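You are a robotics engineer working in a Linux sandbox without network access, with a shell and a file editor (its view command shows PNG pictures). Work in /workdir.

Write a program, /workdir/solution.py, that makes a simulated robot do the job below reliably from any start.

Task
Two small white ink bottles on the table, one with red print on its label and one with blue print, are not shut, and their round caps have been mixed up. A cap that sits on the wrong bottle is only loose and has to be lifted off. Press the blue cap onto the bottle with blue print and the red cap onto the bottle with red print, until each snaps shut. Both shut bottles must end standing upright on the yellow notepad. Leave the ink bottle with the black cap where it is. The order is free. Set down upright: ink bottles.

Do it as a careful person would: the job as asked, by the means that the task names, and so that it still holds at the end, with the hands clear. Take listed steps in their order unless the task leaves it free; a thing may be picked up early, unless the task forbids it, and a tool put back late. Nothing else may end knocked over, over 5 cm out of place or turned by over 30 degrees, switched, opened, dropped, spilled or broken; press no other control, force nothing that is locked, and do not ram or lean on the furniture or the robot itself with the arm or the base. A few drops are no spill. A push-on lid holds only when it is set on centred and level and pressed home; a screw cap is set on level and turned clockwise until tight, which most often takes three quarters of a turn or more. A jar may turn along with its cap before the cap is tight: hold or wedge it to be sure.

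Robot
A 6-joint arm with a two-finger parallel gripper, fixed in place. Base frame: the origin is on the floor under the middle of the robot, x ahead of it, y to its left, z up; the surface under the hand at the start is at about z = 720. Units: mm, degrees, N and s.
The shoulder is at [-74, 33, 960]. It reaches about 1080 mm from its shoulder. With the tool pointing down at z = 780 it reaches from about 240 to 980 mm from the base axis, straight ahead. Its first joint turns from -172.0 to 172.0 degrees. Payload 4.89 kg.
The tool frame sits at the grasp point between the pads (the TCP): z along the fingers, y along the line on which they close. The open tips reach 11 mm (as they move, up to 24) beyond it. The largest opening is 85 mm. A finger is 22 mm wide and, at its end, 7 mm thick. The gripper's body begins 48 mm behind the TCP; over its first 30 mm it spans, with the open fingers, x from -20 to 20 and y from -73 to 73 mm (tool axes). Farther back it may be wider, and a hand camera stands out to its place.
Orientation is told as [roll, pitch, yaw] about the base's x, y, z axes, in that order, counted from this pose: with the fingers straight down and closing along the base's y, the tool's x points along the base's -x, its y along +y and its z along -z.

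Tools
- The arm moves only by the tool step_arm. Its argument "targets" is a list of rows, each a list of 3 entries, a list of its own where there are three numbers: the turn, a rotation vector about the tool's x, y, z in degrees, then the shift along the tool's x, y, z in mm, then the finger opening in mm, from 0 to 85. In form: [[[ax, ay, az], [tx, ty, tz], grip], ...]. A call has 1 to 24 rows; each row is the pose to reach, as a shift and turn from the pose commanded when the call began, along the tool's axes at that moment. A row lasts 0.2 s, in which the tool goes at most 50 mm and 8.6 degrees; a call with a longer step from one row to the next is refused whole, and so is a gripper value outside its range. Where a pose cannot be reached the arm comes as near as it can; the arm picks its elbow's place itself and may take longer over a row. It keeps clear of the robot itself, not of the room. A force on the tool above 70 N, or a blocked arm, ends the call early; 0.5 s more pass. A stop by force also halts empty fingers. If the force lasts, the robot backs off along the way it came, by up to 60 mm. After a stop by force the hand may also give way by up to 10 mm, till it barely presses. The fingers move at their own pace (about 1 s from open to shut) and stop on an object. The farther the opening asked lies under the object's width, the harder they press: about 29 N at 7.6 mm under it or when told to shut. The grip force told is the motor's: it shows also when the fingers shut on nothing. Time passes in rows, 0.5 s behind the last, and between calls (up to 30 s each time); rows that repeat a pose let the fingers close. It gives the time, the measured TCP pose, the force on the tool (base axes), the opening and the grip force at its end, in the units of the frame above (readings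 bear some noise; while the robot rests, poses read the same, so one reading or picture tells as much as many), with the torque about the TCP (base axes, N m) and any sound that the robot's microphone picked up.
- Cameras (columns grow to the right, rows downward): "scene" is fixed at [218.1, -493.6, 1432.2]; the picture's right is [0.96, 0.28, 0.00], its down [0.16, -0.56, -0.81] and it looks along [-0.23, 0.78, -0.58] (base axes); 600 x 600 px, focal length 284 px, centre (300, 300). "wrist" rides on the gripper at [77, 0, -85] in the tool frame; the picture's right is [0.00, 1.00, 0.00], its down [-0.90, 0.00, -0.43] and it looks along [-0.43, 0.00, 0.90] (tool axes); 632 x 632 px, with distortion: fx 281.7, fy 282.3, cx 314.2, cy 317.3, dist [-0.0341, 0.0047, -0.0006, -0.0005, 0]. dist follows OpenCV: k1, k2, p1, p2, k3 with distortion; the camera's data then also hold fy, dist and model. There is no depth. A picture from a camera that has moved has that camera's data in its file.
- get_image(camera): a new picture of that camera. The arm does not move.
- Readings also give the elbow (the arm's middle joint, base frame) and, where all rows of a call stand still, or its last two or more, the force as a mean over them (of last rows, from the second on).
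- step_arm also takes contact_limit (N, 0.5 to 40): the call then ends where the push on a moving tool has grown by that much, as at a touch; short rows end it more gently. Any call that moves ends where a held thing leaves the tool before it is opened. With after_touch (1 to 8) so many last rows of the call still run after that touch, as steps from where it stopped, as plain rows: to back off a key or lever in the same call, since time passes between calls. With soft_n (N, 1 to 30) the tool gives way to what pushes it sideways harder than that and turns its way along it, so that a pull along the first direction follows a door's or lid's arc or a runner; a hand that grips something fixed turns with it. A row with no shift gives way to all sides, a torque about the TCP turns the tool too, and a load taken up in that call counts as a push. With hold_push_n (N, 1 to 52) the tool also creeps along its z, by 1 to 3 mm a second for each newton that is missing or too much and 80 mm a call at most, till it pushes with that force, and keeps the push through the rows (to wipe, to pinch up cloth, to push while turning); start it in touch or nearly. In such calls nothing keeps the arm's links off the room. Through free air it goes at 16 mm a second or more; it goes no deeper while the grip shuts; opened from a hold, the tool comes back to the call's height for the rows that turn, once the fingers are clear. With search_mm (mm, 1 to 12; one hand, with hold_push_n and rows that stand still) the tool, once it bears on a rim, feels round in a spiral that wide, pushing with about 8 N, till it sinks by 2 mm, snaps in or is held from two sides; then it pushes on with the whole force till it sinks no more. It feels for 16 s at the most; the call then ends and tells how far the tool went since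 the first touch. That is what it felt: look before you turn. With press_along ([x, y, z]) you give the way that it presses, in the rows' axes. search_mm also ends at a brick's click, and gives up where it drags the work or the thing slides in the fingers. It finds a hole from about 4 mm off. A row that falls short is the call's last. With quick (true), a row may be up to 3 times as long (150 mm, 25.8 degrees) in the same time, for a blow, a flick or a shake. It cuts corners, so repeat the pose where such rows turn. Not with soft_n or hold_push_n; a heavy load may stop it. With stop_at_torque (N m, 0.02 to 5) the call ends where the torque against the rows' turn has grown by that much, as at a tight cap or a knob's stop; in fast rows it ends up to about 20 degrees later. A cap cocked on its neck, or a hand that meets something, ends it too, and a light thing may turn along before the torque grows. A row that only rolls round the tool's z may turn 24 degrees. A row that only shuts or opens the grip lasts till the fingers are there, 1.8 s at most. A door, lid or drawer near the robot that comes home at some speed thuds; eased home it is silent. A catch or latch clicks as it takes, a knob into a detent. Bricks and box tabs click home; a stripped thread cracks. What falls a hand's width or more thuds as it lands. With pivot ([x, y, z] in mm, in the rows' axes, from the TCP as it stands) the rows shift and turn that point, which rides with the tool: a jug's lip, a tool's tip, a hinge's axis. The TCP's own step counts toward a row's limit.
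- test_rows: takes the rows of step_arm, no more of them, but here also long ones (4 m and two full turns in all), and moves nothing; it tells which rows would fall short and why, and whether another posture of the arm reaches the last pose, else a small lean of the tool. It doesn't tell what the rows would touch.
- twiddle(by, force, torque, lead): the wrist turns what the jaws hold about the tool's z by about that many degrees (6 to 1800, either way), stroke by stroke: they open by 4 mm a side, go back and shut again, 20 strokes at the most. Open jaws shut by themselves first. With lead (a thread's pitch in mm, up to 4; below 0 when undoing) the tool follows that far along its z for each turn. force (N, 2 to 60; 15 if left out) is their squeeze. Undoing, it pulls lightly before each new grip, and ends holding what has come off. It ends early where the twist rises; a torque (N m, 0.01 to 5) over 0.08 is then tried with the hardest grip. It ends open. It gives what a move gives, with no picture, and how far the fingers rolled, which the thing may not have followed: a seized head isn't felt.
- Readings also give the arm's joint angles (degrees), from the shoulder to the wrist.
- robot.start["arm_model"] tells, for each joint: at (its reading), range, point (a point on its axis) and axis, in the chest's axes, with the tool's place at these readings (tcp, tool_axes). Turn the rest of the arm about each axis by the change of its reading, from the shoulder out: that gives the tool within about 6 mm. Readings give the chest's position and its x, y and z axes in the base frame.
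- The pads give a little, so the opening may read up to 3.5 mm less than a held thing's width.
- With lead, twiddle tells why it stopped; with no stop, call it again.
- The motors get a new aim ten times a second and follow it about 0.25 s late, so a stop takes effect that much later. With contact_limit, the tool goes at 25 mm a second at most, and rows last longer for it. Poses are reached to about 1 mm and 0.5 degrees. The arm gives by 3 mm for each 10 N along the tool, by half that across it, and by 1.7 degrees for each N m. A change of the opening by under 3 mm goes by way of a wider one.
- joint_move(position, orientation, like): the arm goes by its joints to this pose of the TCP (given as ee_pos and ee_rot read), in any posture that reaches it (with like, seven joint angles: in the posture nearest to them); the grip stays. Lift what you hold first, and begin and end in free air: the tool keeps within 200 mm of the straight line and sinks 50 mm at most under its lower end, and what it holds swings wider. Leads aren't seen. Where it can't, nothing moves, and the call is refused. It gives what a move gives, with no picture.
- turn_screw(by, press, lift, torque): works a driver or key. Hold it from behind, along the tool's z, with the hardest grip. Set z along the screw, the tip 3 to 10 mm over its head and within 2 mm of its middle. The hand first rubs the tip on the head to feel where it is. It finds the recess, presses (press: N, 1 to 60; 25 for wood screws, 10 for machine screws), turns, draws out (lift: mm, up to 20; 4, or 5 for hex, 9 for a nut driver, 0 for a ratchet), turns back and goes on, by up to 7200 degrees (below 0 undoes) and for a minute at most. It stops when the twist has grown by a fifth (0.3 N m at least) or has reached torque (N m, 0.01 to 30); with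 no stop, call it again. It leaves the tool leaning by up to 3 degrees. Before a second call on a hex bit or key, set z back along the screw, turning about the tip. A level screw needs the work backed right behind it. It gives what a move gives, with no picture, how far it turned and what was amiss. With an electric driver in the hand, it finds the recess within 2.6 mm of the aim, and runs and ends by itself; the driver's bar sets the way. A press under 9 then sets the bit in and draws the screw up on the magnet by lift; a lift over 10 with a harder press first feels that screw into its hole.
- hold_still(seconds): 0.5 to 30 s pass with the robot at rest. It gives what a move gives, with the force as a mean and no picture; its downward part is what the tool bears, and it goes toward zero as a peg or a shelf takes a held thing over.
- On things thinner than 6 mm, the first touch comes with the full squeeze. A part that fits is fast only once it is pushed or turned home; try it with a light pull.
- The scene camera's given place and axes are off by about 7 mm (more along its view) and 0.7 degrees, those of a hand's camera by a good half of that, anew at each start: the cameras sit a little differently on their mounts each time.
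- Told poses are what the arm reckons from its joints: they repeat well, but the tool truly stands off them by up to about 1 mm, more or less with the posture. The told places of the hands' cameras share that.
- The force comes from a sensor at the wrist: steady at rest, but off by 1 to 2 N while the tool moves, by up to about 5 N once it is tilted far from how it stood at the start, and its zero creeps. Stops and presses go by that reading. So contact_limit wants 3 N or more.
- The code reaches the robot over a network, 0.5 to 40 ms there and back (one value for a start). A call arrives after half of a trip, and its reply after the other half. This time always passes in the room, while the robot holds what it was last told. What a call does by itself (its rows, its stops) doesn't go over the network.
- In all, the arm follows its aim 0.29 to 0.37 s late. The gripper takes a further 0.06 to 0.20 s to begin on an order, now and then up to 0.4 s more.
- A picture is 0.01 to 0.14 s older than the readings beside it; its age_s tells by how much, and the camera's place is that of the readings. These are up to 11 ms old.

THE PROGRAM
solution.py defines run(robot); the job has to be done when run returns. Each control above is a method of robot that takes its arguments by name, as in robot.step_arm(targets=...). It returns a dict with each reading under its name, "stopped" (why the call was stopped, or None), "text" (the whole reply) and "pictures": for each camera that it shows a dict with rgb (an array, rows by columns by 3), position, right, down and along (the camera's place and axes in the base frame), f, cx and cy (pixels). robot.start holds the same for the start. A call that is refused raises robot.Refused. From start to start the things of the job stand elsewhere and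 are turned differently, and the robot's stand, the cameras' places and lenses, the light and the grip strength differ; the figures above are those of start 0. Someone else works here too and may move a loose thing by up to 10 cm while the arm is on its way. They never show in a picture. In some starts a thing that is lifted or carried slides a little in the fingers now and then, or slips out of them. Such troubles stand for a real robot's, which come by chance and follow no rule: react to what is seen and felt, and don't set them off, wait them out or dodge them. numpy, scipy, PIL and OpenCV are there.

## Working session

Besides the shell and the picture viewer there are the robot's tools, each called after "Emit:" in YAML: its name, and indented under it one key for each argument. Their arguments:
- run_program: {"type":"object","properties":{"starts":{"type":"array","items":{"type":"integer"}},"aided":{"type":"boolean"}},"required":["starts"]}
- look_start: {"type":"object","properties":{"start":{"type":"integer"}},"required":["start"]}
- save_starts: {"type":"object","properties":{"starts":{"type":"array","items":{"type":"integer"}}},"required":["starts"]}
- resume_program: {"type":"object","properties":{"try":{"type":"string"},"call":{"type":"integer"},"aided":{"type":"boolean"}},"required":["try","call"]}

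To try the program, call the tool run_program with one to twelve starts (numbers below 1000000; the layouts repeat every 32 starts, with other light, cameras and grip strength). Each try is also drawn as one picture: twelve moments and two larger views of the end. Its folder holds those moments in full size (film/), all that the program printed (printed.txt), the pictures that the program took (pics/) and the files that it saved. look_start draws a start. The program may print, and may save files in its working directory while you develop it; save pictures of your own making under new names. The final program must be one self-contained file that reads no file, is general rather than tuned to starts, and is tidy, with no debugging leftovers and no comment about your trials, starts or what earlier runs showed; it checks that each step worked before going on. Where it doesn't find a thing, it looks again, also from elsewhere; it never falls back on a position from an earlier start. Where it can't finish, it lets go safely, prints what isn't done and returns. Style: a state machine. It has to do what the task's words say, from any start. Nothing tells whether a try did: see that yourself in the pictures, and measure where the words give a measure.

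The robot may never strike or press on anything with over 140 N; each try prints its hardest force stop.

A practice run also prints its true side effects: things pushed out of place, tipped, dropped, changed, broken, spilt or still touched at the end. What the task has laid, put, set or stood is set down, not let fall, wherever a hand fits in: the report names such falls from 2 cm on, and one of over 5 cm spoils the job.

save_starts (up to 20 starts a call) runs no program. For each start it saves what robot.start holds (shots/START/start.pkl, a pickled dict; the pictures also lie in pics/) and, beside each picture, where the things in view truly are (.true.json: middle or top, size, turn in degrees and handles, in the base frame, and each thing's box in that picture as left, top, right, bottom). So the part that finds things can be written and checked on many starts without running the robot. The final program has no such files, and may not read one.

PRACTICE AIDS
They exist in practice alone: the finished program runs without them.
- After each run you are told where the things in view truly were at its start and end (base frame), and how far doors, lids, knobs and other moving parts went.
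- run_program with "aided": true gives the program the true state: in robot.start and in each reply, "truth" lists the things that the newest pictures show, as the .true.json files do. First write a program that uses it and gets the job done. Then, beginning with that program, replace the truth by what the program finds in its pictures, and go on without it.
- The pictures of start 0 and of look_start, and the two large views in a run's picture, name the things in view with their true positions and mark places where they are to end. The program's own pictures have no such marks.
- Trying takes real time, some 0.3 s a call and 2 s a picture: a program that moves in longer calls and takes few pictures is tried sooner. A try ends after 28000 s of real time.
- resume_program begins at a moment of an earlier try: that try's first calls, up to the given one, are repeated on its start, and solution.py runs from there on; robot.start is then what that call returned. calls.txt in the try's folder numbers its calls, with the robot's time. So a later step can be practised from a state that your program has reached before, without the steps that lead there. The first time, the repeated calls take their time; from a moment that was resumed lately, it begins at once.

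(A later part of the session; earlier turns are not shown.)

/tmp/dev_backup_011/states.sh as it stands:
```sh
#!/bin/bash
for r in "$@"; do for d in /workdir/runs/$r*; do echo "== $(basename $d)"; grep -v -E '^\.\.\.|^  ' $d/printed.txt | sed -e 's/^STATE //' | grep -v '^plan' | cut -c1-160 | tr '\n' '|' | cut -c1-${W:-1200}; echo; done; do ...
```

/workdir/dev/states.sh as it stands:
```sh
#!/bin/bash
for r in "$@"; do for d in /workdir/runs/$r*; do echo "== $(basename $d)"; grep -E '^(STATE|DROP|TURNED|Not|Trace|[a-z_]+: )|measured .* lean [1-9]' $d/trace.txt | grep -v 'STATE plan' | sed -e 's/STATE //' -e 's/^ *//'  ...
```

Emit:
run_program:
  starts: [35,38,39,40,42,43,44,46,64,65,66,67]
  aided: true

```text
start 35: the program ran to its end; ended at 273 s after 199 calls; force stops 0; side effects: none; picture: runs/015_start35/film.png
truly, at the start (base frame, mm): ink refill pot middle [96.0, 591.0, 748.0], turned -23.0 degrees; ink refill pot middle [200.0, 551.0, 748.0], turned 0.0 degrees; test log pad middle [73.0, 822.0, 724.0], turned -179.0 degrees; refill pot cap middle [200.0, 551.0, 772.0], turned 0.0 degrees; refill pot cap middle [410.0, 561.0, 772.0], turned 0.0 degrees; refill pot cap middle [300.0, 670.0, 727.0], turned 0.0 degrees; ink refill pot middle [410.0, 561.0, 748.0], turned 0.0 degrees
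truly, at the end (base frame, mm): ink refill pot middle [55.0, 788.0, 756.0], turned -86.0 degrees; ink refill pot middle [77.0, 861.0, 756.0], turned 13.0 degrees; test log pad middle [73.0, 822.0, 724.0], turned -179.0 degrees; refill pot cap middle [55.0, 788.0, 780.0], turned -1.0 degrees; refill pot cap middle [77.0, 861.0, 780.0], turned -42.0 degrees; marker cap middle [85.0, 996.0, 846.0], turned 46.0 degrees; marker cap middle [97.0, 1010.0, 848.0], turned 41.0 degrees; marker cap middle [80.0, 1015.0, 848.0], turned 21.0 degrees; marker cap middle [95.0, 1026.0, 848.0], turned -71.0 degrees; marker middle [70.0, 1004.0, 794.0], turned 46.0 degrees; marker middle [83.0, 1014.0, 794.0], turned 41.0 degrees; marker middle [68.0, 1021.0, 795.0], turned 21.0 degrees; pen cup middle [71.0, 1019.0, 773.0], turned 0.0 degrees; paper strip middle [-176.0, 831.0, 724.0], its own corners [[-222.0, 682.0, 720.0], [-129.0, 683.0, 738.0], [-132.0, 980.0, 733.0], [-226.0, 979.0, 720.0]], 100% lying open; ruler middle [-190.0, 588.0, 721.0], turned 2.0 degrees
Both bottles are shut and stand on the notepad.
cpu 17 visits {'survey': 2, 'calibrate': 1, 'plan': 8, 'take_cap': 2, 'set_cap': 3, 'recover': 1, 'press_cap': 2, 'take_bottle': 2, 'carry_bottle': 2, 'verify': 1}

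start 38: the program ran to its end; ended at 239 s after 167 calls; force stops 0; side effects: none; picture: runs/015_start38/film.png
truly, at the start (base frame, mm): ink refill pot middle [198.0, 834.0, 748.0], turned -90.0 degrees; ink refill pot middle [371.0, 650.0, 748.0], turned 0.0 degrees; test log pad middle [384.0, 903.0, 724.0], turned 58.0 degrees; refill pot cap middle [371.0, 650.0, 772.0], turned 0.0 degrees; refill pot cap middle [581.0, 660.0, 772.0], turned 0.0 degrees; refill pot cap middle [400.0, 720.0, 727.0], turned 0.0 degrees; ink refill pot middle [581.0, 660.0, 748.0], turned 0.0 degrees
truly, at the end (base frame, mm): ink refill pot middle [414.0, 838.0, 756.0], turned -104.0 degrees; ink refill pot middle [347.0, 878.0, 756.0], turned 22.0 degrees; test log pad middle [384.0, 903.0, 724.0], turned 58.0 degrees; refill pot cap middle [347.0, 878.0, 780.0], turned 21.0 degrees; refill pot cap middle [414.0, 838.0, 780.0], turned 2.0 degrees; marker cap middle [197.0, 1060.0, 848.0], turned 41.0 degrees; marker cap middle [185.0, 1046.0, 846.0], turned 46.0 degrees; marker cap middle [195.0, 1076.0, 848.0], turned -71.0 degrees; marker cap middle [180.0, 1065.0, 848.0], turned 21.0 degrees; marker middle [183.0, 1064.0, 794.0], turned 41.0 degrees; marker middle [170.0, 1054.0, 794.0], turned 46.0 degrees; marker middle [182.0, 1082.0, 795.0], turned -71.0 degrees; pen cup middle [171.0, 1069.0, 773.0], turned 0.0 degrees; refill pot cap middle [581.0, 660.0, 772.0], turned 0.0 degrees; ink refill pot middle [581.0, 660.0, 748.0], turned 0.0 degrees
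Both bottles are shut and stand on the notepad.
cpu 14 visits {'survey': 1, 'calibrate': 1, 'plan': 7, 'take_cap': 2, 'set_cap': 2, 'press_cap': 2, 'take_bottle': 2, 'carry_bottle': 2, 'verify': 1}

start 39: the program ran to its end; ended at 224 s after 164 calls; force stops 0; side effects: none; picture: runs/015_start39/film.png
truly, at the start (base frame, mm): ink refill pot middle [189.0, 621.0, 748.0], turned -114.0 degrees; ink refill pot middle [250.0, 543.0, 748.0], turned 0.0 degrees; test log pad middle [273.0, 845.0, 724.0], turned -64.0 degrees; refill pot cap middle [250.0, 543.0, 772.0], turned 0.0 degrees; ruler middle [-140.0, 588.0, 721.0], turned 2.0 degrees
truly, at the end (base frame, mm): ink refill pot middle [298.0, 830.0, 756.0], turned -118.0 degrees; ink refill pot middle [224.0, 837.0, 756.0], turned -22.0 degrees; test log pad middle [273.0, 845.0, 724.0], turned -64.0 degrees; refill pot cap middle [298.0, 830.0, 780.0], turned 3.0 degrees; refill pot cap middle [224.0, 837.0, 780.0], turned -18.0 degrees; marker cap middle [135.0, 996.0, 846.0], turned 46.0 degrees; marker middle [120.0, 1004.0, 794.0], turned 46.0 degrees; pen cup middle [121.0, 1019.0, 773.0], turned 0.0 degrees; refill pot cap middle [460.0, 553.0, 772.0], turned 0.0 degrees; ink refill pot middle [460.0, 553.0, 748.0], turned 0.0 degrees
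Both bottles are shut and stand on the notepad.
cpu 14 visits {'survey': 1, 'calibrate': 1, 'plan': 7, 'take_cap': 2, 'set_cap': 2, 'press_cap': 2, 'take_bottle': 2, 'carry_bottle': 2, 'verify': 1}

start 40: the program ran to its end; ended at 244 s after 178 calls; force stops 0; side effects: none; picture: runs/015_start40/film.png
truly, at the start (base frame, mm): ink refill pot middle [218.0, 671.0, 748.0], turned 69.0 degrees; ink refill pot middle [300.0, 672.0, 748.0], turned 0.0 degrees; test log pad middle [211.0, 898.0, 724.0], turned -16.0 degrees
truly, at the end (base frame, mm): ink refill pot middle [234.0, 848.0, 756.0], turned 69.0 degrees; ink refill pot middle [160.0, 845.0, 756.0], turned -18.0 degrees; test log pad middle [211.0, 898.0, 724.0], turned -16.0 degrees; refill pot cap middle [234.0, 848.0, 780.0], turned 4.0 degrees; refill pot cap middle [160.0, 845.0, 780.0], turned -14.0 degrees; marker cap middle [185.0, 1096.0, 846.0], turned 46.0 degrees; marker cap middle [197.0, 1110.0, 848.0], turned 41.0 degrees; marker cap middle [180.0, 1115.0, 848.0], turned 21.0 degrees; marker cap middle [195.0, 1126.0, 848.0], turned -71.0 degrees; marker middle [170.0, 1104.0, 794.0], turned 46.0 degrees; marker middle [183.0, 1114.0, 794.0], turned 41.0 degrees; marker middle [168.0, 1121.0, 795.0], turned 21.0 degrees; pen cup middle [171.0, 1119.0, 773.0], turned 0.0 degrees; paper strip middle [-76.0, 931.0, 724.0], its own corners [[-122.0, 782.0, 720.0], [-29.0, 783.0, 738.0], [-32.0, 1080.0, 733.0], [-126.0, 1079.0, 720.0]], 100% lying open; refill pot cap middle [510.0, 682.0, 772.0], turned 0.0 degrees; ink refill pot middle [510.0, 682.0, 748.0], turned 0.0 degrees
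Both bottles are shut and stand on the notepad.
cpu 15 visits {'survey': 1, 'calibrate': 1, 'plan': 7, 'take_cap': 2, 'set_cap': 2, 'press_cap': 2, 'take_bottle': 2, 'carry_bottle': 2, 'verify': 1}

start 42: the program ran to its end; ended at 261 s after 189 calls; force stops 0; side effects: none; picture: runs/015_start42/film.png
truly, at the start (base frame, mm): ink refill pot middle [113.0, 614.0, 748.0], turned 100.0 degrees; ink refill pot middle [200.0, 484.0, 748.0], turned 0.0 degrees; test log pad middle [94.0, 777.0, 724.0], turned -105.0 degrees; refill pot cap middle [410.0, 494.0, 772.0], turned 0.0 degrees; refill pot cap middle [200.0, 484.0, 772.0], turned 0.0 degrees; ink refill pot middle [410.0, 494.0, 748.0], turned 0.0 degrees; refill pot cap middle [300.0, 720.0, 727.0], turned 0.0 degrees
truly, at the end (base frame, mm): ink refill pot middle [115.0, 746.0, 756.0], turned 101.0 degrees; ink refill pot middle [50.0, 784.0, 756.0], turned 16.0 degrees; test log pad middle [94.0, 777.0, 724.0], turned -105.0 degrees; refill pot cap middle [115.0, 746.0, 780.0], turned 25.0 degrees; refill pot cap middle [50.0, 784.0, 780.0], turned 18.0 degrees; marker cap middle [85.0, 1046.0, 846.0], turned 46.0 degrees; marker cap middle [97.0, 1060.0, 848.0], turned 41.0 degrees; marker cap middle [80.0, 1065.0, 848.0], turned 21.0 degrees; marker middle [70.0, 1054.0, 794.0], turned 46.0 degrees; marker middle [83.0, 1064.0, 794.0], turned 41.0 degrees; marker middle [68.0, 1071.0, 795.0], turned 21.0 degrees; pen cup middle [71.0, 1069.0, 773.0], turned 0.0 degrees; paper strip middle [-176.0, 881.0, 724.0], its own corners [[-222.0, 732.0, 720.0], [-129.0, 733.0, 738.0], [-132.0, 1030.0, 733.0], [-226.0, 1029.0, 720.0]], 100% lying open; ruler middle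 [-190.0, 638.0, 721.0], turned 2.0 degrees
Both bottles are shut and stand on the notepad.
cpu 15 visits {'survey': 1, 'calibrate': 1, 'plan': 8, 'take_cap': 2, 'set_cap': 2, 'press_cap': 2, 'push_cap': 1, 'take_bottle': 2, 'carry_bottle': 2, 'verify': 1}

start 43: the program ran to its end; ended at 232 s after 166 calls; force stops 0; side effects: none; picture: runs/015_start43/film.png
truly, at the start (base frame, mm): ink refill pot middle [453.0, 495.0, 748.0], turned 42.0 degrees; ink refill pot middle [548.0, 194.0, 748.0], turned -45.0 degrees; test log pad middle [774.0, 397.0, 724.0], turned -154.0 degrees; refill pot cap middle [548.0, 194.0, 772.0], turned -45.0 degrees; ruler middle [317.0, 515.0, 721.0], turned -43.0 degrees; refill pot cap middle [721.0, 226.0, 727.0], turned -45.0 degrees; refill pot cap middle [704.0, 53.0, 772.0], turned -45.0 degrees; paper strip middle [498.0, 677.0, 724.0], its own corners [[361.0, 604.0, 720.0], [427.0, 539.0, 738.0], [635.0, 751.0, 733.0], [567.0, 817.0, 720.0]], 100% lying open
truly, at the end (base frame, mm): ink refill pot middle [762.0, 365.0, 756.0], turned 17.0 degrees; ink refill pot middle [757.0, 440.0, 756.0], turned -34.0 degrees; test log pad middle [774.0, 397.0, 724.0], turned -154.0 degrees; refill pot cap middle [762.0, 365.0, 780.0], turned -41.0 degrees; refill pot cap middle [757.0, 440.0, 780.0], turned -31.0 degrees; marker cap middle [800.0, 609.0, 846.0], turned 1.0 degrees; pen cup middle [805.0, 635.0, 773.0], turned -45.0 degrees; refill pot cap middle [704.0, 53.0, 772.0], turned -45.0 degrees; ink refill pot middle [704.0, 53.0, 748.0], turned -45.0 degrees
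Both bottles are shut and stand on the notepad.
cpu 14 visits {'survey': 1, 'calibrate': 1, 'plan': 7, 'take_cap': 2, 'set_cap': 2, 'press_cap': 2, 'take_bottle': 2, 'carry_bottle': 2, 'verify': 1}

start 44: the program ran to its end; ended at 230 s after 167 calls; force stops 0; side effects: none; picture: runs/015_start44/film.png
truly, at the start (base frame, mm): ink refill pot middle [436.0, 484.0, 748.0], turned 94.0 degrees; ink refill pot middle [513.0, 231.0, 748.0], turned -45.0 degrees; test log pad middle [631.0, 564.0, 724.0], turned -104.0 degrees; ruler middle [281.0, 550.0, 721.0], turned -43.0 degrees; marker cap middle [78.0, 740.0, 732.0], turned -137.0 degrees; marker cap middle [123.0, 784.0, 732.0], turned 47.0 degrees; marker middle [64.0, 795.0, 731.0], turned 43.0 degrees; marker middle [39.0, 779.0, 731.0], turned -137.0 degrees; tray of untested markers middle [74.0, 810.0, 727.0], turned -45.0 degrees; marker middle [83.0, 823.0, 731.0], turned 47.0 degrees; marker cap middle [25.0, 834.0, 732.0], turned 43.0 degrees
truly, at the end (base frame, mm): ink refill pot middle [658.0, 566.0, 756.0], turned 85.0 degrees; ink refill pot middle [584.0, 562.0, 756.0], turned -25.0 degrees; test log pad middle [631.0, 564.0, 724.0], turned -104.0 degrees; refill pot cap middle [584.0, 562.0, 780.0], turned -21.0 degrees; refill pot cap middle [658.0, 566.0, 780.0], turned -29.0 degrees; marker cap middle [765.0, 644.0, 846.0], turned 1.0 degrees; marker cap middle [782.0, 646.0, 848.0], turned -4.0 degrees; marker cap middle [774.0, 662.0, 848.0], turned -24.0 degrees; marker cap middle [793.0, 659.0, 848.0], turned -116.0 degrees; marker middle [759.0, 660.0, 794.0], turned 1.0 degrees; marker middle [775.0, 658.0, 794.0], turned -4.0 degrees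; marker middle [770.0, 675.0, 795.0], turned -24.0 degrees; pen cup middle [770.0, 670.0, 773.0], turned -45.0 degrees; paper strip middle [463.0, 712.0, 724.0], its own corners [[325.0, 639.0, 720.0], [392.0, 574.0, 738.0], [600.0, 786.0, 733.0], [532.0, 852.0, 720.0]], 100% lying open; ruler middle [281.0, 550.0, 721.0], turned -43.0 degrees; edge clip middle [550.0, 915.0, 711.0], turned -45.0 degrees
Both bottles are shut and stand on the notepad.
cpu 14 visits {'survey': 1, 'calibrate': 1, 'plan': 7, 'take_cap': 2, 'set_cap': 2, 'press_cap': 2, 'take_bottle': 2, 'carry_bottle': 2, 'verify': 1}

start 46: the program ran to its end; ended at 228 s after 164 calls; force stops 0; side effects: none; picture: runs/015_start46/film.png
truly, at the start (base frame, mm): ink refill pot middle [171.0, 552.0, 748.0], turned 43.0 degrees; ink refill pot middle [300.0, 505.0, 748.0], turned 0.0 degrees; test log pad middle [378.0, 853.0, 724.0], turned 31.0 degrees; refill pot cap middle [300.0, 505.0, 772.0], turned 0.0 degrees; ruler middle [-90.0, 588.0, 721.0], turned 2.0 degrees; paper strip middle [-76.0, 831.0, 724.0], its own corners [[-122.0, 682.0, 720.0], [-29.0, 683.0, 738.0], [-32.0, 980.0, 733.0], [-126.0, 979.0, 720.0]], 100% lying open; refill pot cap middle [400.0, 670.0, 727.0], turned 0.0 degrees
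truly, at the end (base frame, mm): ink refill pot middle [385.0, 787.0, 756.0], turned 33.0 degrees; ink refill pot middle [348.0, 855.0, 756.0], turned 6.0 degrees; test log pad middle [378.0, 853.0, 724.0], turned 31.0 degrees; refill pot cap middle [348.0, 855.0, 780.0], turned 8.0 degrees; refill pot cap middle [385.0, 787.0, 780.0], turned 3.0 degrees; marker cap middle [197.0, 1010.0, 848.0], turned 41.0 degrees; marker cap middle [185.0, 996.0, 846.0], turned 46.0 degrees; marker cap middle [195.0, 1026.0, 848.0], turned -71.0 degrees; marker cap middle [180.0, 1015.0, 848.0], turned 21.0 degrees; marker middle [183.0, 1014.0, 794.0], turned 41.0 degrees; marker middle [170.0, 1004.0, 794.0], turned 46.0 degrees; marker middle [182.0, 1032.0, 795.0], turned -71.0 degrees; pen cup middle [171.0, 1019.0, 773.0], turned 0.0 degrees; refill pot cap middle [510.0, 515.0, 772.0], turned 0.0 degrees; ink refill pot middle [510.0, 515.0, 748.0], turned 0.0 degrees
Both bottles are shut and stand on the notepad.
cpu 14 visits {'survey': 1, 'calibrate': 1, 'plan': 7, 'take_cap': 2, 'set_cap': 2, 'press_cap': 2, 'take_bottle': 2, 'carry_bottle': 2, 'verify': 1}

start 64: the program ran to its end; ended at 271 s after 196 calls; force stops 0; side effects: none; picture: runs/015_start64/film.png
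truly, at the start (base frame, mm): ink refill pot middle [137.0, 565.0, 748.0], turned -46.0 degrees; ink refill pot middle [200.0, 480.0, 748.0], turned 0.0 degrees; test log pad middle [198.0, 796.0, 724.0], turned -79.0 degrees; refill pot cap middle [200.0, 480.0, 772.0], turned 0.0 degrees; refill pot cap middle [410.0, 490.0, 772.0], turned 0.0 degrees; ink refill pot middle [410.0, 490.0, 748.0], turned 0.0 degrees; refill pot cap middle [300.0, 670.0, 727.0], turned 0.0 degrees
truly, at the end (base frame, mm): ink refill pot middle [160.0, 765.0, 756.0], turned -46.0 degrees; ink refill pot middle [224.0, 805.0, 756.0], turned 4.0 degrees; test log pad middle [198.0, 796.0, 724.0], turned -79.0 degrees; refill pot cap middle [160.0, 765.0, 780.0], turned 8.0 degrees; refill pot cap middle [224.0, 805.0, 780.0], turned 4.0 degrees; marker cap middle [85.0, 996.0, 846.0], turned 46.0 degrees; marker cap middle [97.0, 1010.0, 848.0], turned 41.0 degrees; marker cap middle [80.0, 1015.0, 848.0], turned 21.0 degrees; marker cap middle [95.0, 1026.0, 848.0], turned -71.0 degrees; marker middle [83.0, 1014.0, 794.0], turned 41.0 degrees; pen cup middle [71.0, 1019.0, 773.0], turned 0.0 degrees; refill pot cap middle [410.0, 490.0, 772.0], turned 0.0 degrees; ink refill pot middle [410.0, 490.0, 748.0], turned 0.0 degrees; paper strip middle [-176.0, 831.0, 724.0], its own corners [[-222.0, 682.0, 720.0], [-129.0, 683.0, 738.0], [-132.0, 980.0, 733.0], [-226.0, 979.0, 720.0]], 100% lying open
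Both bottles are shut and stand on the notepad.
cpu 16 visits {'survey': 2, 'calibrate': 1, 'plan': 8, 'take_cap': 2, 'set_cap': 3, 'press_cap': 2, 'recover': 1, 'take_bottle': 2, 'carry_bottle': 2, 'verify': 1}

start 65: the program ran to its end; ended at 226 s after 164 calls; force stops 0; side effects: none; picture: runs/015_start65/film.png
truly, at the start (base frame, mm): ink refill pot middle [75.0, 595.0, 748.0], turned -11.0 degrees; ink refill pot middle [250.0, 541.0, 748.0], turned 0.0 degrees; test log pad middle [117.0, 862.0, 724.0], turned -82.0 degrees; ruler middle [-140.0, 588.0, 721.0], turned 2.0 degrees; paper strip middle [-126.0, 831.0, 724.0], its own corners [[-172.0, 682.0, 720.0], [-79.0, 683.0, 738.0], [-82.0, 980.0, 733.0], [-176.0, 979.0, 720.0]], 100% lying open; refill pot cap middle [250.0, 541.0, 772.0], turned 0.0 degrees; marker cap middle [-418.0, 641.0, 732.0], turned 92.0 degrees
truly, at the end (base frame, mm): ink refill pot middle [147.0, 839.0, 756.0], turned -17.0 degrees; ink refill pot middle [74.0, 851.0, 756.0], turned 48.0 degrees; test log pad middle [117.0, 862.0, 724.0], turned -82.0 degrees; refill pot cap middle [74.0, 851.0, 780.0], turned 52.0 degrees; refill pot cap middle [147.0, 839.0, 780.0], turned 12.0 degrees; marker cap middle [135.0, 996.0, 846.0], turned 46.0 degrees; marker cap middle [147.0, 1010.0, 848.0], turned 41.0 degrees; marker cap middle [130.0, 1015.0, 848.0], turned 21.0 degrees; marker cap middle [145.0, 1026.0, 848.0], turned -71.0 degrees; marker middle [120.0, 1004.0, 794.0], turned 46.0 degrees; marker middle [133.0, 1014.0, 794.0], turned 41.0 degrees; marker middle [118.0, 1021.0, 795.0], turned 21.0 degrees; pen cup middle [121.0, 1019.0, 773.0], turned 0.0 degrees; paper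 strip middle [-126.0, 831.0, 724.0], its own corners [[-172.0, 682.0, 720.0], [-79.0, 683.0, 738.0], [-82.0, 980.0, 733.0], [-176.0, 979.0, 720.0]], 100% lying open; ruler middle [-140.0, 588.0, 721.0], turned 2.0 degrees
Both bottles are shut and stand on the notepad.
cpu 14 visits {'survey': 1, 'calibrate': 1, 'plan': 7, 'take_cap': 2, 'set_cap': 2, 'press_cap': 2, 'take_bottle': 2, 'carry_bottle': 2, 'verify': 1}

start 66: the program ran to its end; ended at 237 s after 169 calls; force stops 0; side effects: none; picture: runs/015_start66/film.png
truly, at the start (base frame, mm): ink refill pot middle [565.0, 609.0, 748.0], turned -114.0 degrees; ink refill pot middle [594.0, 311.0, 748.0], turned -45.0 degrees; test log pad middle [812.0, 525.0, 724.0], turned 76.0 degrees; refill pot cap middle [594.0, 311.0, 772.0], turned -45.0 degrees; refill pot cap middle [749.0, 170.0, 772.0], turned -45.0 degrees; refill pot cap middle [756.0, 333.0, 727.0], turned -45.0 degrees; ink refill pot middle [749.0, 170.0, 748.0], turned -45.0 degrees; ruler middle [352.0, 621.0, 721.0], turned -43.0 degrees
truly, at the end (base frame, mm): ink refill pot middle [841.0, 497.0, 756.0], turned -132.0 degrees; ink refill pot middle [758.0, 497.0, 756.0], turned -40.0 degrees; test log pad middle [812.0, 525.0, 724.0], turned 76.0 degrees; refill pot cap middle [841.0, 497.0, 780.0], turned -43.0 degrees; refill pot cap middle [758.0, 497.0, 780.0], turned -36.0 degrees; marker cap middle [835.0, 715.0, 846.0], turned 1.0 degrees; marker cap middle [853.0, 717.0, 848.0], turned -4.0 degrees; marker cap middle [863.0, 730.0, 848.0], turned -116.0 degrees; marker cap middle [845.0, 733.0, 848.0], turned -24.0 degrees; marker middle [846.0, 729.0, 794.0], turned -4.0 degrees;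 marker middle [829.0, 731.0, 794.0], turned 1.0 degrees; pen cup middle [840.0, 741.0, 773.0], turned -45.0 degrees; refill pot cap middle [749.0, 170.0, 772.0], turned -45.0 degrees
Both bottles are shut and stand on the notepad.
cpu 15 visits {'survey': 1, 'calibrate': 1, 'plan': 7, 'take_cap': 2, 'set_cap': 2, 'press_cap': 2, 'take_bottle': 2, 'carry_bottle': 2, 'verify': 1}

start 67: the program ran to its end; ended at 227 s after 165 calls; force stops 0; side effects: none; picture: runs/015_start67/film.png
truly, at the start (base frame, mm): ink refill pot middle [96.0, 591.0, 748.0], turned -23.0 degrees; ink refill pot middle [200.0, 551.0, 748.0], turned 0.0 degrees; test log pad middle [73.0, 822.0, 724.0], turned -179.0 degrees; refill pot cap middle [410.0, 561.0, 772.0], turned 0.0 degrees; ink refill pot middle [410.0, 561.0, 748.0], turned 0.0 degrees; refill pot cap middle [200.0, 551.0, 772.0], turned 0.0 degrees; refill pot cap middle [300.0, 670.0, 727.0], turned 0.0 degrees
truly, at the end (base frame, mm): ink refill pot middle [84.0, 858.0, 756.0], turned -21.0 degrees; ink refill pot middle [62.0, 787.0, 756.0], turned 14.0 degrees; test log pad middle [73.0, 822.0, 724.0], turned -179.0 degrees; refill pot cap middle [62.0, 787.0, 780.0], turned 17.0 degrees; refill pot cap middle [84.0, 858.0, 780.0], turned 13.0 degrees; marker cap middle [85.0, 996.0, 846.0], turned 46.0 degrees; marker cap middle [97.0, 1010.0, 848.0], turned 41.0 degrees; marker cap middle [80.0, 1015.0, 848.0], turned 21.0 degrees; marker cap middle [95.0, 1026.0, 848.0], turned -71.0 degrees; marker middle [70.0, 1004.0, 794.0], turned 46.0 degrees; marker middle [83.0, 1014.0, 794.0], turned 41.0 degrees; marker middle [68.0, 1021.0, 795.0], turned 21.0 degrees; pen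 cup middle [71.0, 1019.0, 773.0], turned 0.0 degrees; paper strip middle [-176.0, 831.0, 724.0], its own corners [[-222.0, 682.0, 720.0], [-129.0, 683.0, 738.0], [-132.0, 980.0, 733.0], [-226.0, 979.0, 720.0]], 100% lying open; ruler middle [-190.0, 588.0, 721.0], turned 2.0 degrees
Both bottles are shut and stand on the notepad.
cpu 14 visits {'survey': 1, 'calibrate': 1, 'plan': 7, 'take_cap': 2, 'set_cap': 2, 'press_cap': 2, 'take_bottle': 2, 'carry_bottle': 2, 'verify': 1}
```

```bash
cd /workdir && dev/states.sh 015_ && wc -l dev/p*.py && cat dev/build.sh
```

```text
== 015_start35
survey|calibrate|take_cap blue|set_cap blue|set_cap: a thing has moved|recover blue|survey blue|set_cap blue|press_cap blue|take_cap red|set_cap red|press_cap red|take_bottle blue|carry_bottle blue|take_bottle red|carry_bottle red|verify red|

== 015_start38
survey|calibrate|take_cap blue|set_cap blue|press_cap blue|take_cap red|set_cap red|press_cap red|take_bottle blue|carry_bottle blue|take_bottle red|carry_bottle red|verify red|

== 015_start39
survey|calibrate|take_cap blue|set_cap blue|press_cap blue|take_cap red|set_cap red|press_cap red|take_bottle blue|carry_bottle blue|take_bottle red|carry_bottle red|verify red|

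== 015_start40
survey|calibrate|take_cap blue|set_cap blue|press_cap blue|take_cap red|set_cap red|press_cap red|take_bottle blue|carry_bottle blue|take_bottle red|carry_bottle red|verify red|

== 015_start42
survey|calibrate|take_cap blue|set_cap blue|press_cap blue|push_cap blue|take_cap red|set_cap red|press_cap red|take_bottle blue|carry_bottle blue|take_bottle red|carry_bottle red|verify red|

== 015_start43
survey|calibrate|take_cap blue|set_cap blue|press_cap blue|take_cap red|set_cap red|press_cap red|take_bottle blue|carry_bottle blue|take_bottle red|carry_bottle red|verify red|

== 015_start44
survey|calibrate|take_cap blue|set_cap blue|press_cap blue|take_cap red|set_cap red|press_cap red|take_bottle blue|carry_bottle blue|take_bottle red|carry_bottle red|verify red|

== 015_start46
survey|calibrate|take_cap blue|set_cap blue|press_cap blue|take_cap red|set_cap red|press_cap red|take_bottle blue|carry_bottle blue|take_bottle red|carry_bottle red|verify red|

== 015_start64
survey|calibrate|take_cap blue|set_cap blue|press_cap blue|take_cap red|set_cap red|set_cap: a thing has moved|recover red|survey red|set_cap red|press_cap red|take_bottle blue|carry_bottle blue|take_bottle red|carry_bottle red|verify red|

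== 015_start65
survey|calibrate|take_cap blue|set_cap blue|press_cap blue|take_cap red|set_cap red|press_cap red|take_bottle blue|carry_bottle blue|take_bottle red|carry_bottle red|verify red|

== 015_start66
survey|calibrate|take_cap blue|set_cap blue|press_cap blue|take_cap red|set_cap red|press_cap red|take_bottle blue|carry_bottle blue|take_bottle red|carry_bottle red|verify red|

== 015_start67
survey|calibrate|take_cap blue|set_cap blue|press_cap blue|take_cap red|set_cap red|press_cap red|take_bottle blue|carry_bottle blue|take_bottle red|carry_bottle red|verify red|

  491 dev/p1_vision.py
  190 dev/p2_arm.py
  709 dev/p3_job.py
 1390 total
#!/bin/bash
cd /workdir; cat dev/p1_vision.py dev/p2_arm.py dev/p3_job.py > dev/full.py
if [ "$1" = final ]; then cp dev/full.py solution.py; else cat dev/full.py dev/hook.py $1 > solution.py; fi
python3 -m py_compile solution.py
```

```bash
cd /workdir && cat dev/p1_vision.py
```

```text
"""Shut the red and the blue ink bottle with their own caps and stand both on the notepad.

Lengths are in mm, angles in degrees and forces in N, all in the robot's base frame.
"""
import contextlib
import heapq
import itertools
from collections import Counter, namedtuple
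from dataclasses import dataclass, field, replace

import cv2
import numpy as np
from scipy import ndimage
from scipy.optimize import least_squares
from scipy.spatial.transform import Rotation

# ---------------------------------------------------------------- the things of the job

COLOURS = ("blue", "red")
TABLE_Z = 720.0
PAD_THICKNESS = 8.0
PAD_PAGE = (147.0, 189.0)       # the yellow page, without its binding
CAP_RADIUS = 16.0
CAP_HEIGHT = 13.4
BOTTLE_RADIUS = 22.0
RIM_HEIGHT = 56.0               # of an open bottle
CAPPED_HEIGHT = 58.5
BAND_HEIGHT = 34.0              # of the coloured band round the label

# Round shapes, as rings (radius, height over the middle of the top face).
CAP_RINGS = ((CAP_RADIUS, -CAP_HEIGHT), (CAP_RADIUS, -1.2), (CAP_RADIUS - 1.2, 0.0))
MOUTH_RINGS = ((10.0, 0.0),)

UP = np.array([0.0, 0.0, 1.0])
FINGER_HALF_WIDTH = 11.0


def tip_length(opening):
    """How far the fingertips reach beyond the TCP at this opening."""
    return float(np.interp(opening, (0, 32, 44, 60, 85), (24.0, 23.5, 21.9, 18.9, 10.7)))


def heading(angle):
    """The level unit vector(s) at this angle from the base's x."""
    angle = np.radians(angle)
    return np.stack([np.cos(angle), np.sin(angle), np.zeros_like(angle)], -1)


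def bearing(vector):
    return float(np.degrees(np.arctan2(vector[1], vector[0])))


def gap(a, b):
    """The level distance between two points."""
    return float(np.hypot(a[0] - b[0], a[1] - b[1]))


def at_height(point, z):
    return np.array([point[0], point[1], z])


def turn(vector):
    return Rotation.from_rotvec(vector, degrees=True).as_matrix()


def axes_along(axis):
    """Some right-handed axes whose z is this unit vector."""
    across = np.cross(axis, np.eye(3)[np.argmin(np.abs(axis))])
    across /= np.linalg.norm(across)
    return np.column_stack([np.cross(across, axis), across, axis])


@dataclass
class Thing:
    """A loose cap, a capped bottle or an open bottle."""
    top: np.ndarray             # middle of the cap's closed face, or of the open mouth
    cap: str = None             # the cap's colour; None for an open bottle
    is_bottle: bool = False
    label: str = None           # the colour of a bottle's print, once it has been read
    axis: np.ndarray = field(default_factory=UP.copy)       # points out of the cap's closed face

    @property
    def middle(self):
        return self.top - self.axis * CAP_HEIGHT / 2

    @property
    def lean(self):
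        """0 for an upright cap, 90 for one on its side, 180 for one upside down."""
        return float(np.degrees(np.arccos(np.clip(self.axis[2], -1, 1))))

    @property
    def is_level(self):
        return abs(self.axis[2]) > 0.995

    @property
    def height(self):
        """Of `top`, over what the thing stands or lies on."""
        if self.is_bottle:
            return CAPPED_HEIGHT if self.cap else RIM_HEIGHT
        return CAP_RADIUS * np.hypot(*self.axis[:2]) + CAP_HEIGHT * max(self.axis[2], 0.0)

    def turned_over(self):
        return replace(self, top=self.top - self.axis * CAP_HEIGHT, axis=-self.axis)


@dataclass
class Pad:
    middle: np.ndarray
    half_size: np.ndarray
    axes: np.ndarray            # rows: the level directions of its two sides
    whole: bool                 # whether all four of its edges showed
    share: float                # how much of its area showed

    def margin(self, point):
        """How far a point lies inside the page's edge (below 0: outside)."""
        local = (np.asarray(point)[..., :2] - self.middle[:2]) @ self.axes.T
        return np.min(self.half_size - np.abs(local), axis=-1)


# ---------------------------------------------------------------- pictures

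class View:
    """A picture with the geometry that links it to the room.

    `mount` is the camera's true place against its told one (shift, then rotation vector, in the
    camera's axes). It is shared between views, so that calibrating it improves them all.
    `hand` is (position, axes, opening, holding) for a camera that looks past the fingers.
    """

    def __init__(self, picture, mount, hand=None):
        self.rgb = self._balanced(picture["rgb"])
        self.mount, self.hand = mount, hand
        left, _, right = np.linalg.svd(
            np.column_stack([picture["right"], picture["down"], picture["along"]]))
        self.told_axes, self.told_eye = left @ right, np.array(picture["position"], float)
        self.focal = np.array([picture["f"], picture.get("fy", picture["f"])])
        self.centre = np.array([picture["cx"], picture["cy"]])
        self.distortion = np.array(picture.get("dist", np.zeros(5)), float)

    @staticmethod
    def _balanced(rgb):
        """Scale the colours so that the white table reads about (1, 1, 1)."""
        rgb = rgb.astype(np.float32)
        pixels = cv2.blur(rgb, (5, 5))[::4, ::4].reshape(-1, 3)
        pixels = pixels[pixels.min(1) > 0.68 * pixels.max(1)]
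        light = pixels.sum(1)
        white = np.median(pixels[light >= np.percentile(light, 70)], axis=0)
        return rgb / np.maximum(white, 1.0)

    @property
    def eye(self):
        return self.told_eye + self.told_axes @ self.mount[:3]

    def _in_camera(self, points, mount):
        return ((points - self.told_eye) @ self.told_axes - mount[:3]) @ turn(mount[3:])

    def project(self, points, mount=None):
        local = self._in_camera(points, self.mount if mount is None else mount)
        depth = np.maximum(local[..., 2], 1.0)
        x, y = np.clip(local[..., 0] / depth, -2, 2), np.clip(local[..., 1] / depth, -2, 2)
        k1, k2, p1, p2, k3 = self.distortion
        r2 = x * x + y * y
        radial = 1 + r2 * (k1 + r2 * (k2 + r2 * k3))
        return self.centre + self.focal * np.stack(
            [x * radial + 2 * p1 * x * y + p2 * (r2 + 2 * x * x),
             y * radial + 2 * p2 * x * y + p1 * (r2 + 2 * y * y)], -1)

    def unproject(self, pixel, z):
        """The point at height z that shows at this pixel, or None above the horizon."""
        plain = ((np.asarray(pixel, float) - self.centre) / self.focal).reshape(1, 1, 2)
        x, y = cv2.undistortPoints(plain, np.eye(3), self.distortion)[0, 0]
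        ray = self.told_axes @ turn(self.mount[3:]) @ np.array([x, y, 1.0])
        return self.eye + ray * (z - self.eye[2]) / ray[2] if ray[2] < -0.05 else None

    def at_level(self, point, z):
        """The point at height z that lies in line with this one."""
        return self.eye + (point - self.eye) * (z - self.eye[2]) / (point[2] - self.eye[2])

    def sees(self, points):
        """Which points lie inside the picture and aren't hidden by the hand."""
        pixels = self.project(points)
        size = np.array(self.rgb.shape[1::-1])
        seen = np.all((pixels > 3) & (pixels < size - 4), axis=-1)
        if self.hand is None:
            return seen
        position, axes, opening, holding = self.hand
        eye, ray = (self.eye - position) @ axes, (points - self.eye) @ axes
        share = (eye[0] - FINGER_HALF_WIDTH) / np.maximum(-ray[..., 0], 1e-6)
        y, z = eye[1] + share * ray[..., 1], eye[2] + share * ray[..., 2]
        past_tips = z > tip_length(opening) + (14 if holding else 5)
        between_fingers = (np.abs(y) < 0.42 * opening) & (z > -36) & (not holding)
        return seen & (past_tips | between_fingers)

    def colours_at(self, pixels, image=None):
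        pixels = pixels.astype(np.float32)
        return cv2.remap(self.rgb if image is None else image, pixels[..., 0], pixels[..., 1],
                         cv2.INTER_LINEAR, borderMode=cv2.BORDER_REPLICATE)

    def plan(self, z, middle, reach, cell):
        """The level plane at z as seen from straight above: points, colours, visibility."""
        steps = np.arange(-reach, reach + cell, cell)
        x, y = np.meshgrid(middle[0] + steps, middle[1] + steps)
        points = np.stack([x, y, np.full_like(x, z)], -1)
        return points, self.colours_at(self.project(points)), self.sees(points)


def tint(rgb, colour):
    """How strongly each pixel shows this colour: about 0 for grey, up to 1 for a pure one."""
    red, green, blue = rgb[..., 0], rgb[..., 1], rgb[..., 2]
    if colour == "red":
        return (red - np.maximum(green, blue)) / (red + 0.08)
    if colour == "blue":
        return (blue - np.maximum(red, green)) / (blue + 0.08)
    if colour == "yellow":
        return (green - blue - np.maximum(red - 1.12 * green, 0) * 2) / (green + 0.08)
    return 0.85 - rgb.max(-1) / 0.9


# ---------------------------------------------------------------- fitting round things

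NORMALS = heading(np.arange(0, 360, 6.0))[:, :2]
RING = heading(np.arange(0, 360, 2.0))
# Mixes of red, green and blue in which a cap is darker than the table, even than its shadows.
MIXES = {"red": (-0.3, 0.6, 0.4), "blue": (0.4, 0.6, -0.3)}
CHANNELS = {"red": 0, "blue": 2}


class Outline:
    """The edge of a cap (or, with no cap, of an open mouth), traced near where it is expected."""

    def __init__(self, view, cap, top, search, axes=np.eye(3)):
        self.view = view
        rings, mix = CAP_RINGS if cap else MOUTH_RINGS, MIXES.get(cap, (0.33, 0.34, 0.33))
        surface = np.vstack([RING * radius + UP * height for radius, height in rings])
        pixels = view.project(top + surface @ axes.T)
        extreme = np.argmax(pixels @ NORMALS.T, axis=0)
        self.surface = surface[extreme]
        steps = np.arange(-search - 2, search + 2.01, 0.25)
        lines = pixels[extreme, None] + steps[:, None] * NORMALS[:, None]
        sideways = NORMALS[:, None, ::-1] * [-1, 1]
        light = sum(view.colours_at(lines + k * sideways) @ mix for k in (-1, 0, 1)) / 3
        slope = 4 * ndimage.gaussian_filter1d(light, 2.5, axis=1, order=1)
        rows, peak = np.arange(len(NORMALS)), np.argmax(slope[:, 8:-8], axis=1) + 8
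        before, best, after = (slope[rows, peak + k] for k in (-1, 0, 1))
        shift = 0.5 * (before - after) / np.minimum(before - 2 * best + after, -1e-9)
        found = steps[peak] + 0.25 * np.clip(shift, -1, 1)
        self.edge = pixels[extreme] + found[:, None] * NORMALS
        self.weight = np.clip((best - 0.02) / 0.08, 0, 1) * (best >= np.maximum(before, after))

    def distances(self, top, axes=np.eye(3), mount=None):
        """From the traced edge out to the outline of the shape placed like this, in pixels."""
        pixels = self.view.project(top + self.surface @ axes.T, mount)
        return np.sum((pixels - self.edge) * NORMALS, axis=1)

    def errors(self, top, axes=np.eye(3), mount=None):
        """The distances for a least-squares fit, with faint and stray edges counting little."""
        distances = self.distances(top, axes, mount)
        return self.weight * distances / (1 + (distances / 0.4) ** 2) ** 0.25

    def support(self, top, axes=np.eye(3), play=0.9):
        """The share of the outline along which the picture has a matching edge."""
        return float(np.mean((self.weight > 0.15) & (np.abs(self.distances(top, axes)) < play)))


def solve(errors, guess):
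    """The values near the guess that make the listed errors smallest."""
    change = least_squares(lambda step: np.concatenate(errors(guess + step)),
                           np.zeros(len(guess)), ftol=1e-4, max_nfev=30).x
    return guess + change


def fit_round(views, guess, height_play, searches, may_lean=False):
    """Fit a cap or mouth to pictures of it: (the thing, its least support in any of them)."""
    first_axes = axes_along(guess.axis)

    def placed(values):
        return values[:3], first_axes @ turn([*values[3:], 0]) if may_lean else first_axes

    values = np.append(guess.top, [0.0, 0.0] * may_lean)
    for search in searches:
        top, axes = placed(values)
        outlines = [Outline(view, guess.cap, top, search, axes) for view in views]
        values = solve(lambda trial: [outline.errors(*placed(trial)) for outline in outlines]
                       + [[(trial[2] - guess.top[2]) / height_play], trial[3:] / 60], values)
    top, axes = placed(values)
    return (replace(guess, top=top, axis=axes[:, 2]),
            min(outline.support(top, axes, 1.5 if may_lean else 0.9) for outline in outlines))


def fit_tumbled(views, guess, search):
    """Like fit_round, for a cap that may lie any way."""
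    sides = heading(np.arange(0, 360, 30.0))
    fits = [fit_round(views, replace(guess, top=guess.middle + axis * CAP_HEIGHT / 2, axis=axis),
                      20.0, (search, search / 2, 2.0, 1.5), may_lean=True)
            for axis in (guess.axis, *sides[:6], *(0.5 * sides[::3] + 0.866 * UP))]
    return max(fits, key=lambda fit: fit[1])


def right_way_round(view, cap):
    """The cap with its axis out of its closed face: the open one is darker inside than its rim."""
    if cap.axis @ (view.eye - cap.middle) < 0:
        cap = cap.turned_over()
    ring = RING[None, ::5] @ axes_along(cap.axis).T
    inside, rim = (view.colours_at(view.project(cap.top + radius * ring))[0, :, CHANNELS[cap.cap]]
                   for radius in (10.5, 14.4))
    facing = cap.axis @ (view.eye - cap.top) / np.linalg.norm(view.eye - cap.top)
    if facing < 0.5:
        return cap if cap.axis[2] >= 0 else cap.turned_over()
    return cap.turned_over() if np.median(inside / np.maximum(rim, 0.02)) < 0.8 else cap


def screened(eye, point, things):
    """Whether a bottle stands in the way of a look at the cap round this point."""
    edge = point + CAP_RADIUS * RING[::15]
    for thing, below in itertools.product(things, (0, 14, 30)):
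        z = thing.top[2] - below
        if thing.is_bottle and z > point[2]:
            passing = eye + (edge - eye) * (z - eye[2]) / (point[2] - eye[2])
            if np.min(np.hypot(*(passing - thing.top)[:, :2].T)) < CAP_RADIUS + 6 * (below > 0):
                return True
    return False


# ---------------------------------------------------------------- finding things

def read_label(view, foot):
    """The colour of the band round a bottle that stands here, or None where it doesn't show."""
    toward = heading(bearing(view.eye - foot) + np.linspace(-60, 60, 25))
    points = foot + BOTTLE_RADIUS * toward[:, None] + (BAND_HEIGHT + np.arange(-8, 9))[:, None] * UP
    sight = view.eye - points.mean(axis=1)
    facing = np.sum(sight * toward, axis=1) > 0.12 * np.linalg.norm(sight, axis=1)
    usable = facing & view.sees(points).all(axis=1)
    if usable.sum() < 8:
        return None
    rgb = view.colours_at(view.project(points[usable]))
    over_green = (rgb[..., ::2] - rgb[..., 1:2]) / (rgb.mean(-1, keepdims=True) + 0.1)
    below = np.minimum.accumulate(over_green, axis=1)
    above = np.minimum.accumulate(over_green[:, ::-1], axis=1)[:, ::-1]
    red, blue = np.median(np.max(over_green - np.maximum(below, above), axis=1), axis=0)
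    if max(red, blue) < max(0.08, 2.5 * min(red, blue)):
        return None
    return "red" if red > blue else "blue"


def in_plain_view(view, top, radius):
    drop = view.eye[2] - top[2]
    return (gap(view.eye, top) < 1.5 * drop and np.linalg.norm(view.eye - top) < 620
            and view.sees(top + radius * RING[::15]).all())


def find_caps(view, colour, tumbled=False):
    """Caps of this colour, lying loose or on a bottle; their size tells which.

    Only level ones are looked for, unless they may have `tumbled`.
    """
    mask = (tint(cv2.GaussianBlur(view.rgb, (0, 0), 1.0), colour) > 0.4).astype(np.uint8)
    mask = cv2.morphologyEx(mask, cv2.MORPH_CLOSE, np.ones((3, 3), np.uint8))
    depth = cv2.distanceTransform(ndimage.binary_fill_holes(mask).astype(np.uint8), cv2.DIST_L2, 5)
    blobs, count = ndimage.label(depth > 3)
    found = []
    for blob in range(1, count + 1):
        thickness = depth * (blobs == blob)
        row, column = ndimage.center_of_mass(thickness > 0.7 * thickness.max())
        fits = []
        for is_bottle, height in ((False, CAP_HEIGHT), (True, CAPPED_HEIGHT)):
            middle = view.unproject((column, row), TABLE_Z + height - CAP_HEIGHT / 2)
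            if middle is None or not in_plain_view(view, middle, CAP_RADIUS):
                continue
            distance = np.linalg.norm(middle - view.eye)
            radius = CAP_RADIUS * view.focal[0] / distance
            if not (0.3 if tumbled else 0.6) * radius < thickness.max() < 1.7 * radius:
                continue
            guess = Thing(middle + UP * CAP_HEIGHT / 2, colour, is_bottle)
            search = max(3.0, 0.25 * radius)
            cap, support = (fit_tumbled([view], guess, search) if tumbled
                            else fit_round([view], guess, 30.0, (search, 2.0, 1.5)))
            off_level = abs(cap.top[2] - TABLE_Z - cap.height - PAD_THICKNESS / 2)
            if support > 0.75 and off_level < 10 + 0.03 * distance:
                fits.append((off_level, cap))
        if fits:
            found.append(min(fits, key=lambda fit: fit[0])[1])
    return found


def find_mouths(view):
    """Open bottles, by the dark round mouth in its white rim."""
    level, radius = TABLE_Z + RIM_HEIGHT, MOUTH_RINGS[0][0]
    reach = min(480.0, 1.5 * (view.eye[2] - level))
    points, rgb, seen = view.plan(level, view.eye, reach, 1.25)
    light = cv2.GaussianBlur(np.log(rgb.mean(-1) + 0.15), (0, 0), 1.0)
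    slope_y, slope_x = np.gradient(light)
    score = np.zeros_like(light)
    for dx, dy in NORMALS[::3]:
        outward = np.clip((slope_x * dx + slope_y * dy) / 0.05, -1, 1)
        score += ndimage.shift(outward, np.round(np.array([-dy, -dx]) * radius / 1.25), order=0)
    score *= seen / len(NORMALS[::3])
    found = []
    for row, column in np.argwhere((score > 0.6) & (score == ndimage.maximum_filter(score, 15))):
        guess = points[row, column]
        if not in_plain_view(view, guess, radius + 3) or any(gap(guess, f.top) < 20 for f in found):
            continue
        bottle, support = fit_round([view], Thing(guess, None, True), 1.0, (3.0, 1.5))
        rim, inside = (view.colours_at(view.project(bottle.top + size * RING[None, ::5]))[0]
                       for size in (radius + 2, radius / 2))
        plain = max(np.median(tint(part, colour)) for part in (rim, inside) for colour in COLOURS)
        if (support > 0.6 and plain < 0.3 and np.percentile(rim.mean(1), 15) > 0.3
                and inside.mean() < 0.75 * rim.mean()):
            found.append(bottle)
    return found


def find_things(view, level_of, colours, fallen):
    """The bottles and the caps of these colours in plain view.

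    The caps of the `fallen` colours may lie any way.
    """
    things = []
    for colour in colours:
        caps = find_caps(view, colour)
        if colour in fallen and not caps:
            caps = find_caps(view, colour, tumbled=True)
        things += [cap if cap.is_bottle else right_way_round(view, cap) for cap in caps]
    things += find_mouths(view)
    things += [cap for cap in find_caps(view, "black")
               if cap.is_bottle and all(gap(cap.top, other.top) > 35 for other in things)]
    for thing in things:
        thing.top = view.at_level(thing.top, level_of(thing))
        if thing.is_bottle and thing.cap != "black":
            thing.label = read_label(view, thing.top - UP * thing.height)
    return things


def calibrate(mount, tracks):
    """Fit the camera's mount, in place, to things that were each seen from several poses.

    `tracks` is a list of (thing, the height of its top, the views that show it).
    """
    tops = np.array([thing.top for thing, _, _ in tracks])
    heights = np.array([height for _, height, _ in tracks])
    for search in (9.0, 4.0, 2.0, 1.5):
        outlines = [[Outline(view, thing.cap, top, search) for view in views]
                    for (thing, _, views), top in zip(tracks, tops)]

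        def errors(values):
            trial, places = values[:6], values[6:].reshape(-1, 3)
            return [outline.errors(place, mount=trial) for place, traced in zip(places, outlines)
                    for outline in traced] + [trial[:3] / 6, trial[3:] / 0.6, places[:, 2] - heights]

        values = solve(errors, np.concatenate([mount, tops.ravel()]))
        mount[:], tops = values[:6], values[6:].reshape(-1, 3)
    return float(np.mean([outline.support(top) for top, traced in zip(tops, outlines)
                          for outline in traced]))


def find_pad(view, middle, reach):
    """What shows of the yellow page, or None."""
    cell = 2.0
    points, rgb, seen = view.plan(TABLE_Z + PAD_THICKNESS, middle, reach, cell)
    rgb = cv2.GaussianBlur(rgb, (0, 0), 1.0)
    mask = ((tint(rgb, "yellow") > 0.32) & (rgb[..., 1] > 0.3) & seen).astype(np.uint8)
    for operation in (cv2.MORPH_CLOSE, cv2.MORPH_OPEN):
        mask = cv2.morphologyEx(mask, operation, np.ones((5, 5), np.uint8))
    labels, count = ndimage.label(mask)
    thickness = cell * cv2.distanceTransform(mask, cv2.DIST_L2, 5)
    parts = [points[labels == label][:, :2].astype(np.float32) for label in range(1, count + 1)]
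    pads = []
    for label, page in enumerate(parts, 1):
        if thickness[labels == label].max() < 22:
            continue
        for part in parts[:label - 1] + parts[label:]:
            joined = np.vstack([page, part])
            if np.all(np.sort(cv2.minAreaRect(joined)[1]) < np.add(PAD_PAGE, 6)):
                page = joined
        centre, size, angle = cv2.minAreaRect(page)
        area = len(page) * cell ** 2 / np.prod(PAD_PAGE)
        if 0.15 < area < 1.5 and max(size) < 1.45 * PAD_PAGE[1]:
            whole = np.all(np.abs(np.sort(size) - PAD_PAGE) < 10) and area > 0.5
            pads.append(Pad(at_height(centre, TABLE_Z + PAD_THICKNESS), np.array(size) / 2,
                            heading(np.array([angle, angle + 90.0]))[:, :2], bool(whole), area))
    return max(pads, key=lambda pad: (pad.whole, pad.share), default=None)


def find_clutter(view, middle, reach):
    """Points on the table round a place, and for each how far the table is seen to be bare."""
    cell = 3.0
    points, rgb, seen = view.plan(TABLE_Z, middle, reach, cell)
    rgb = cv2.medianBlur(rgb, 3)
    light = np.log(rgb.mean(-1) + 0.05)
    edges = np.hypot(*np.gradient(cv2.GaussianBlur(light, (0, 0), 1.0))) > 0.05
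    bare = seen & ~edges & (rgb.min(-1) > 0.82 * rgb.max(-1)) & (light > -0.6)
    return points, cell * ndimage.distance_transform_edt(np.pad(bare, 1))[1:-1, 1:-1]
```

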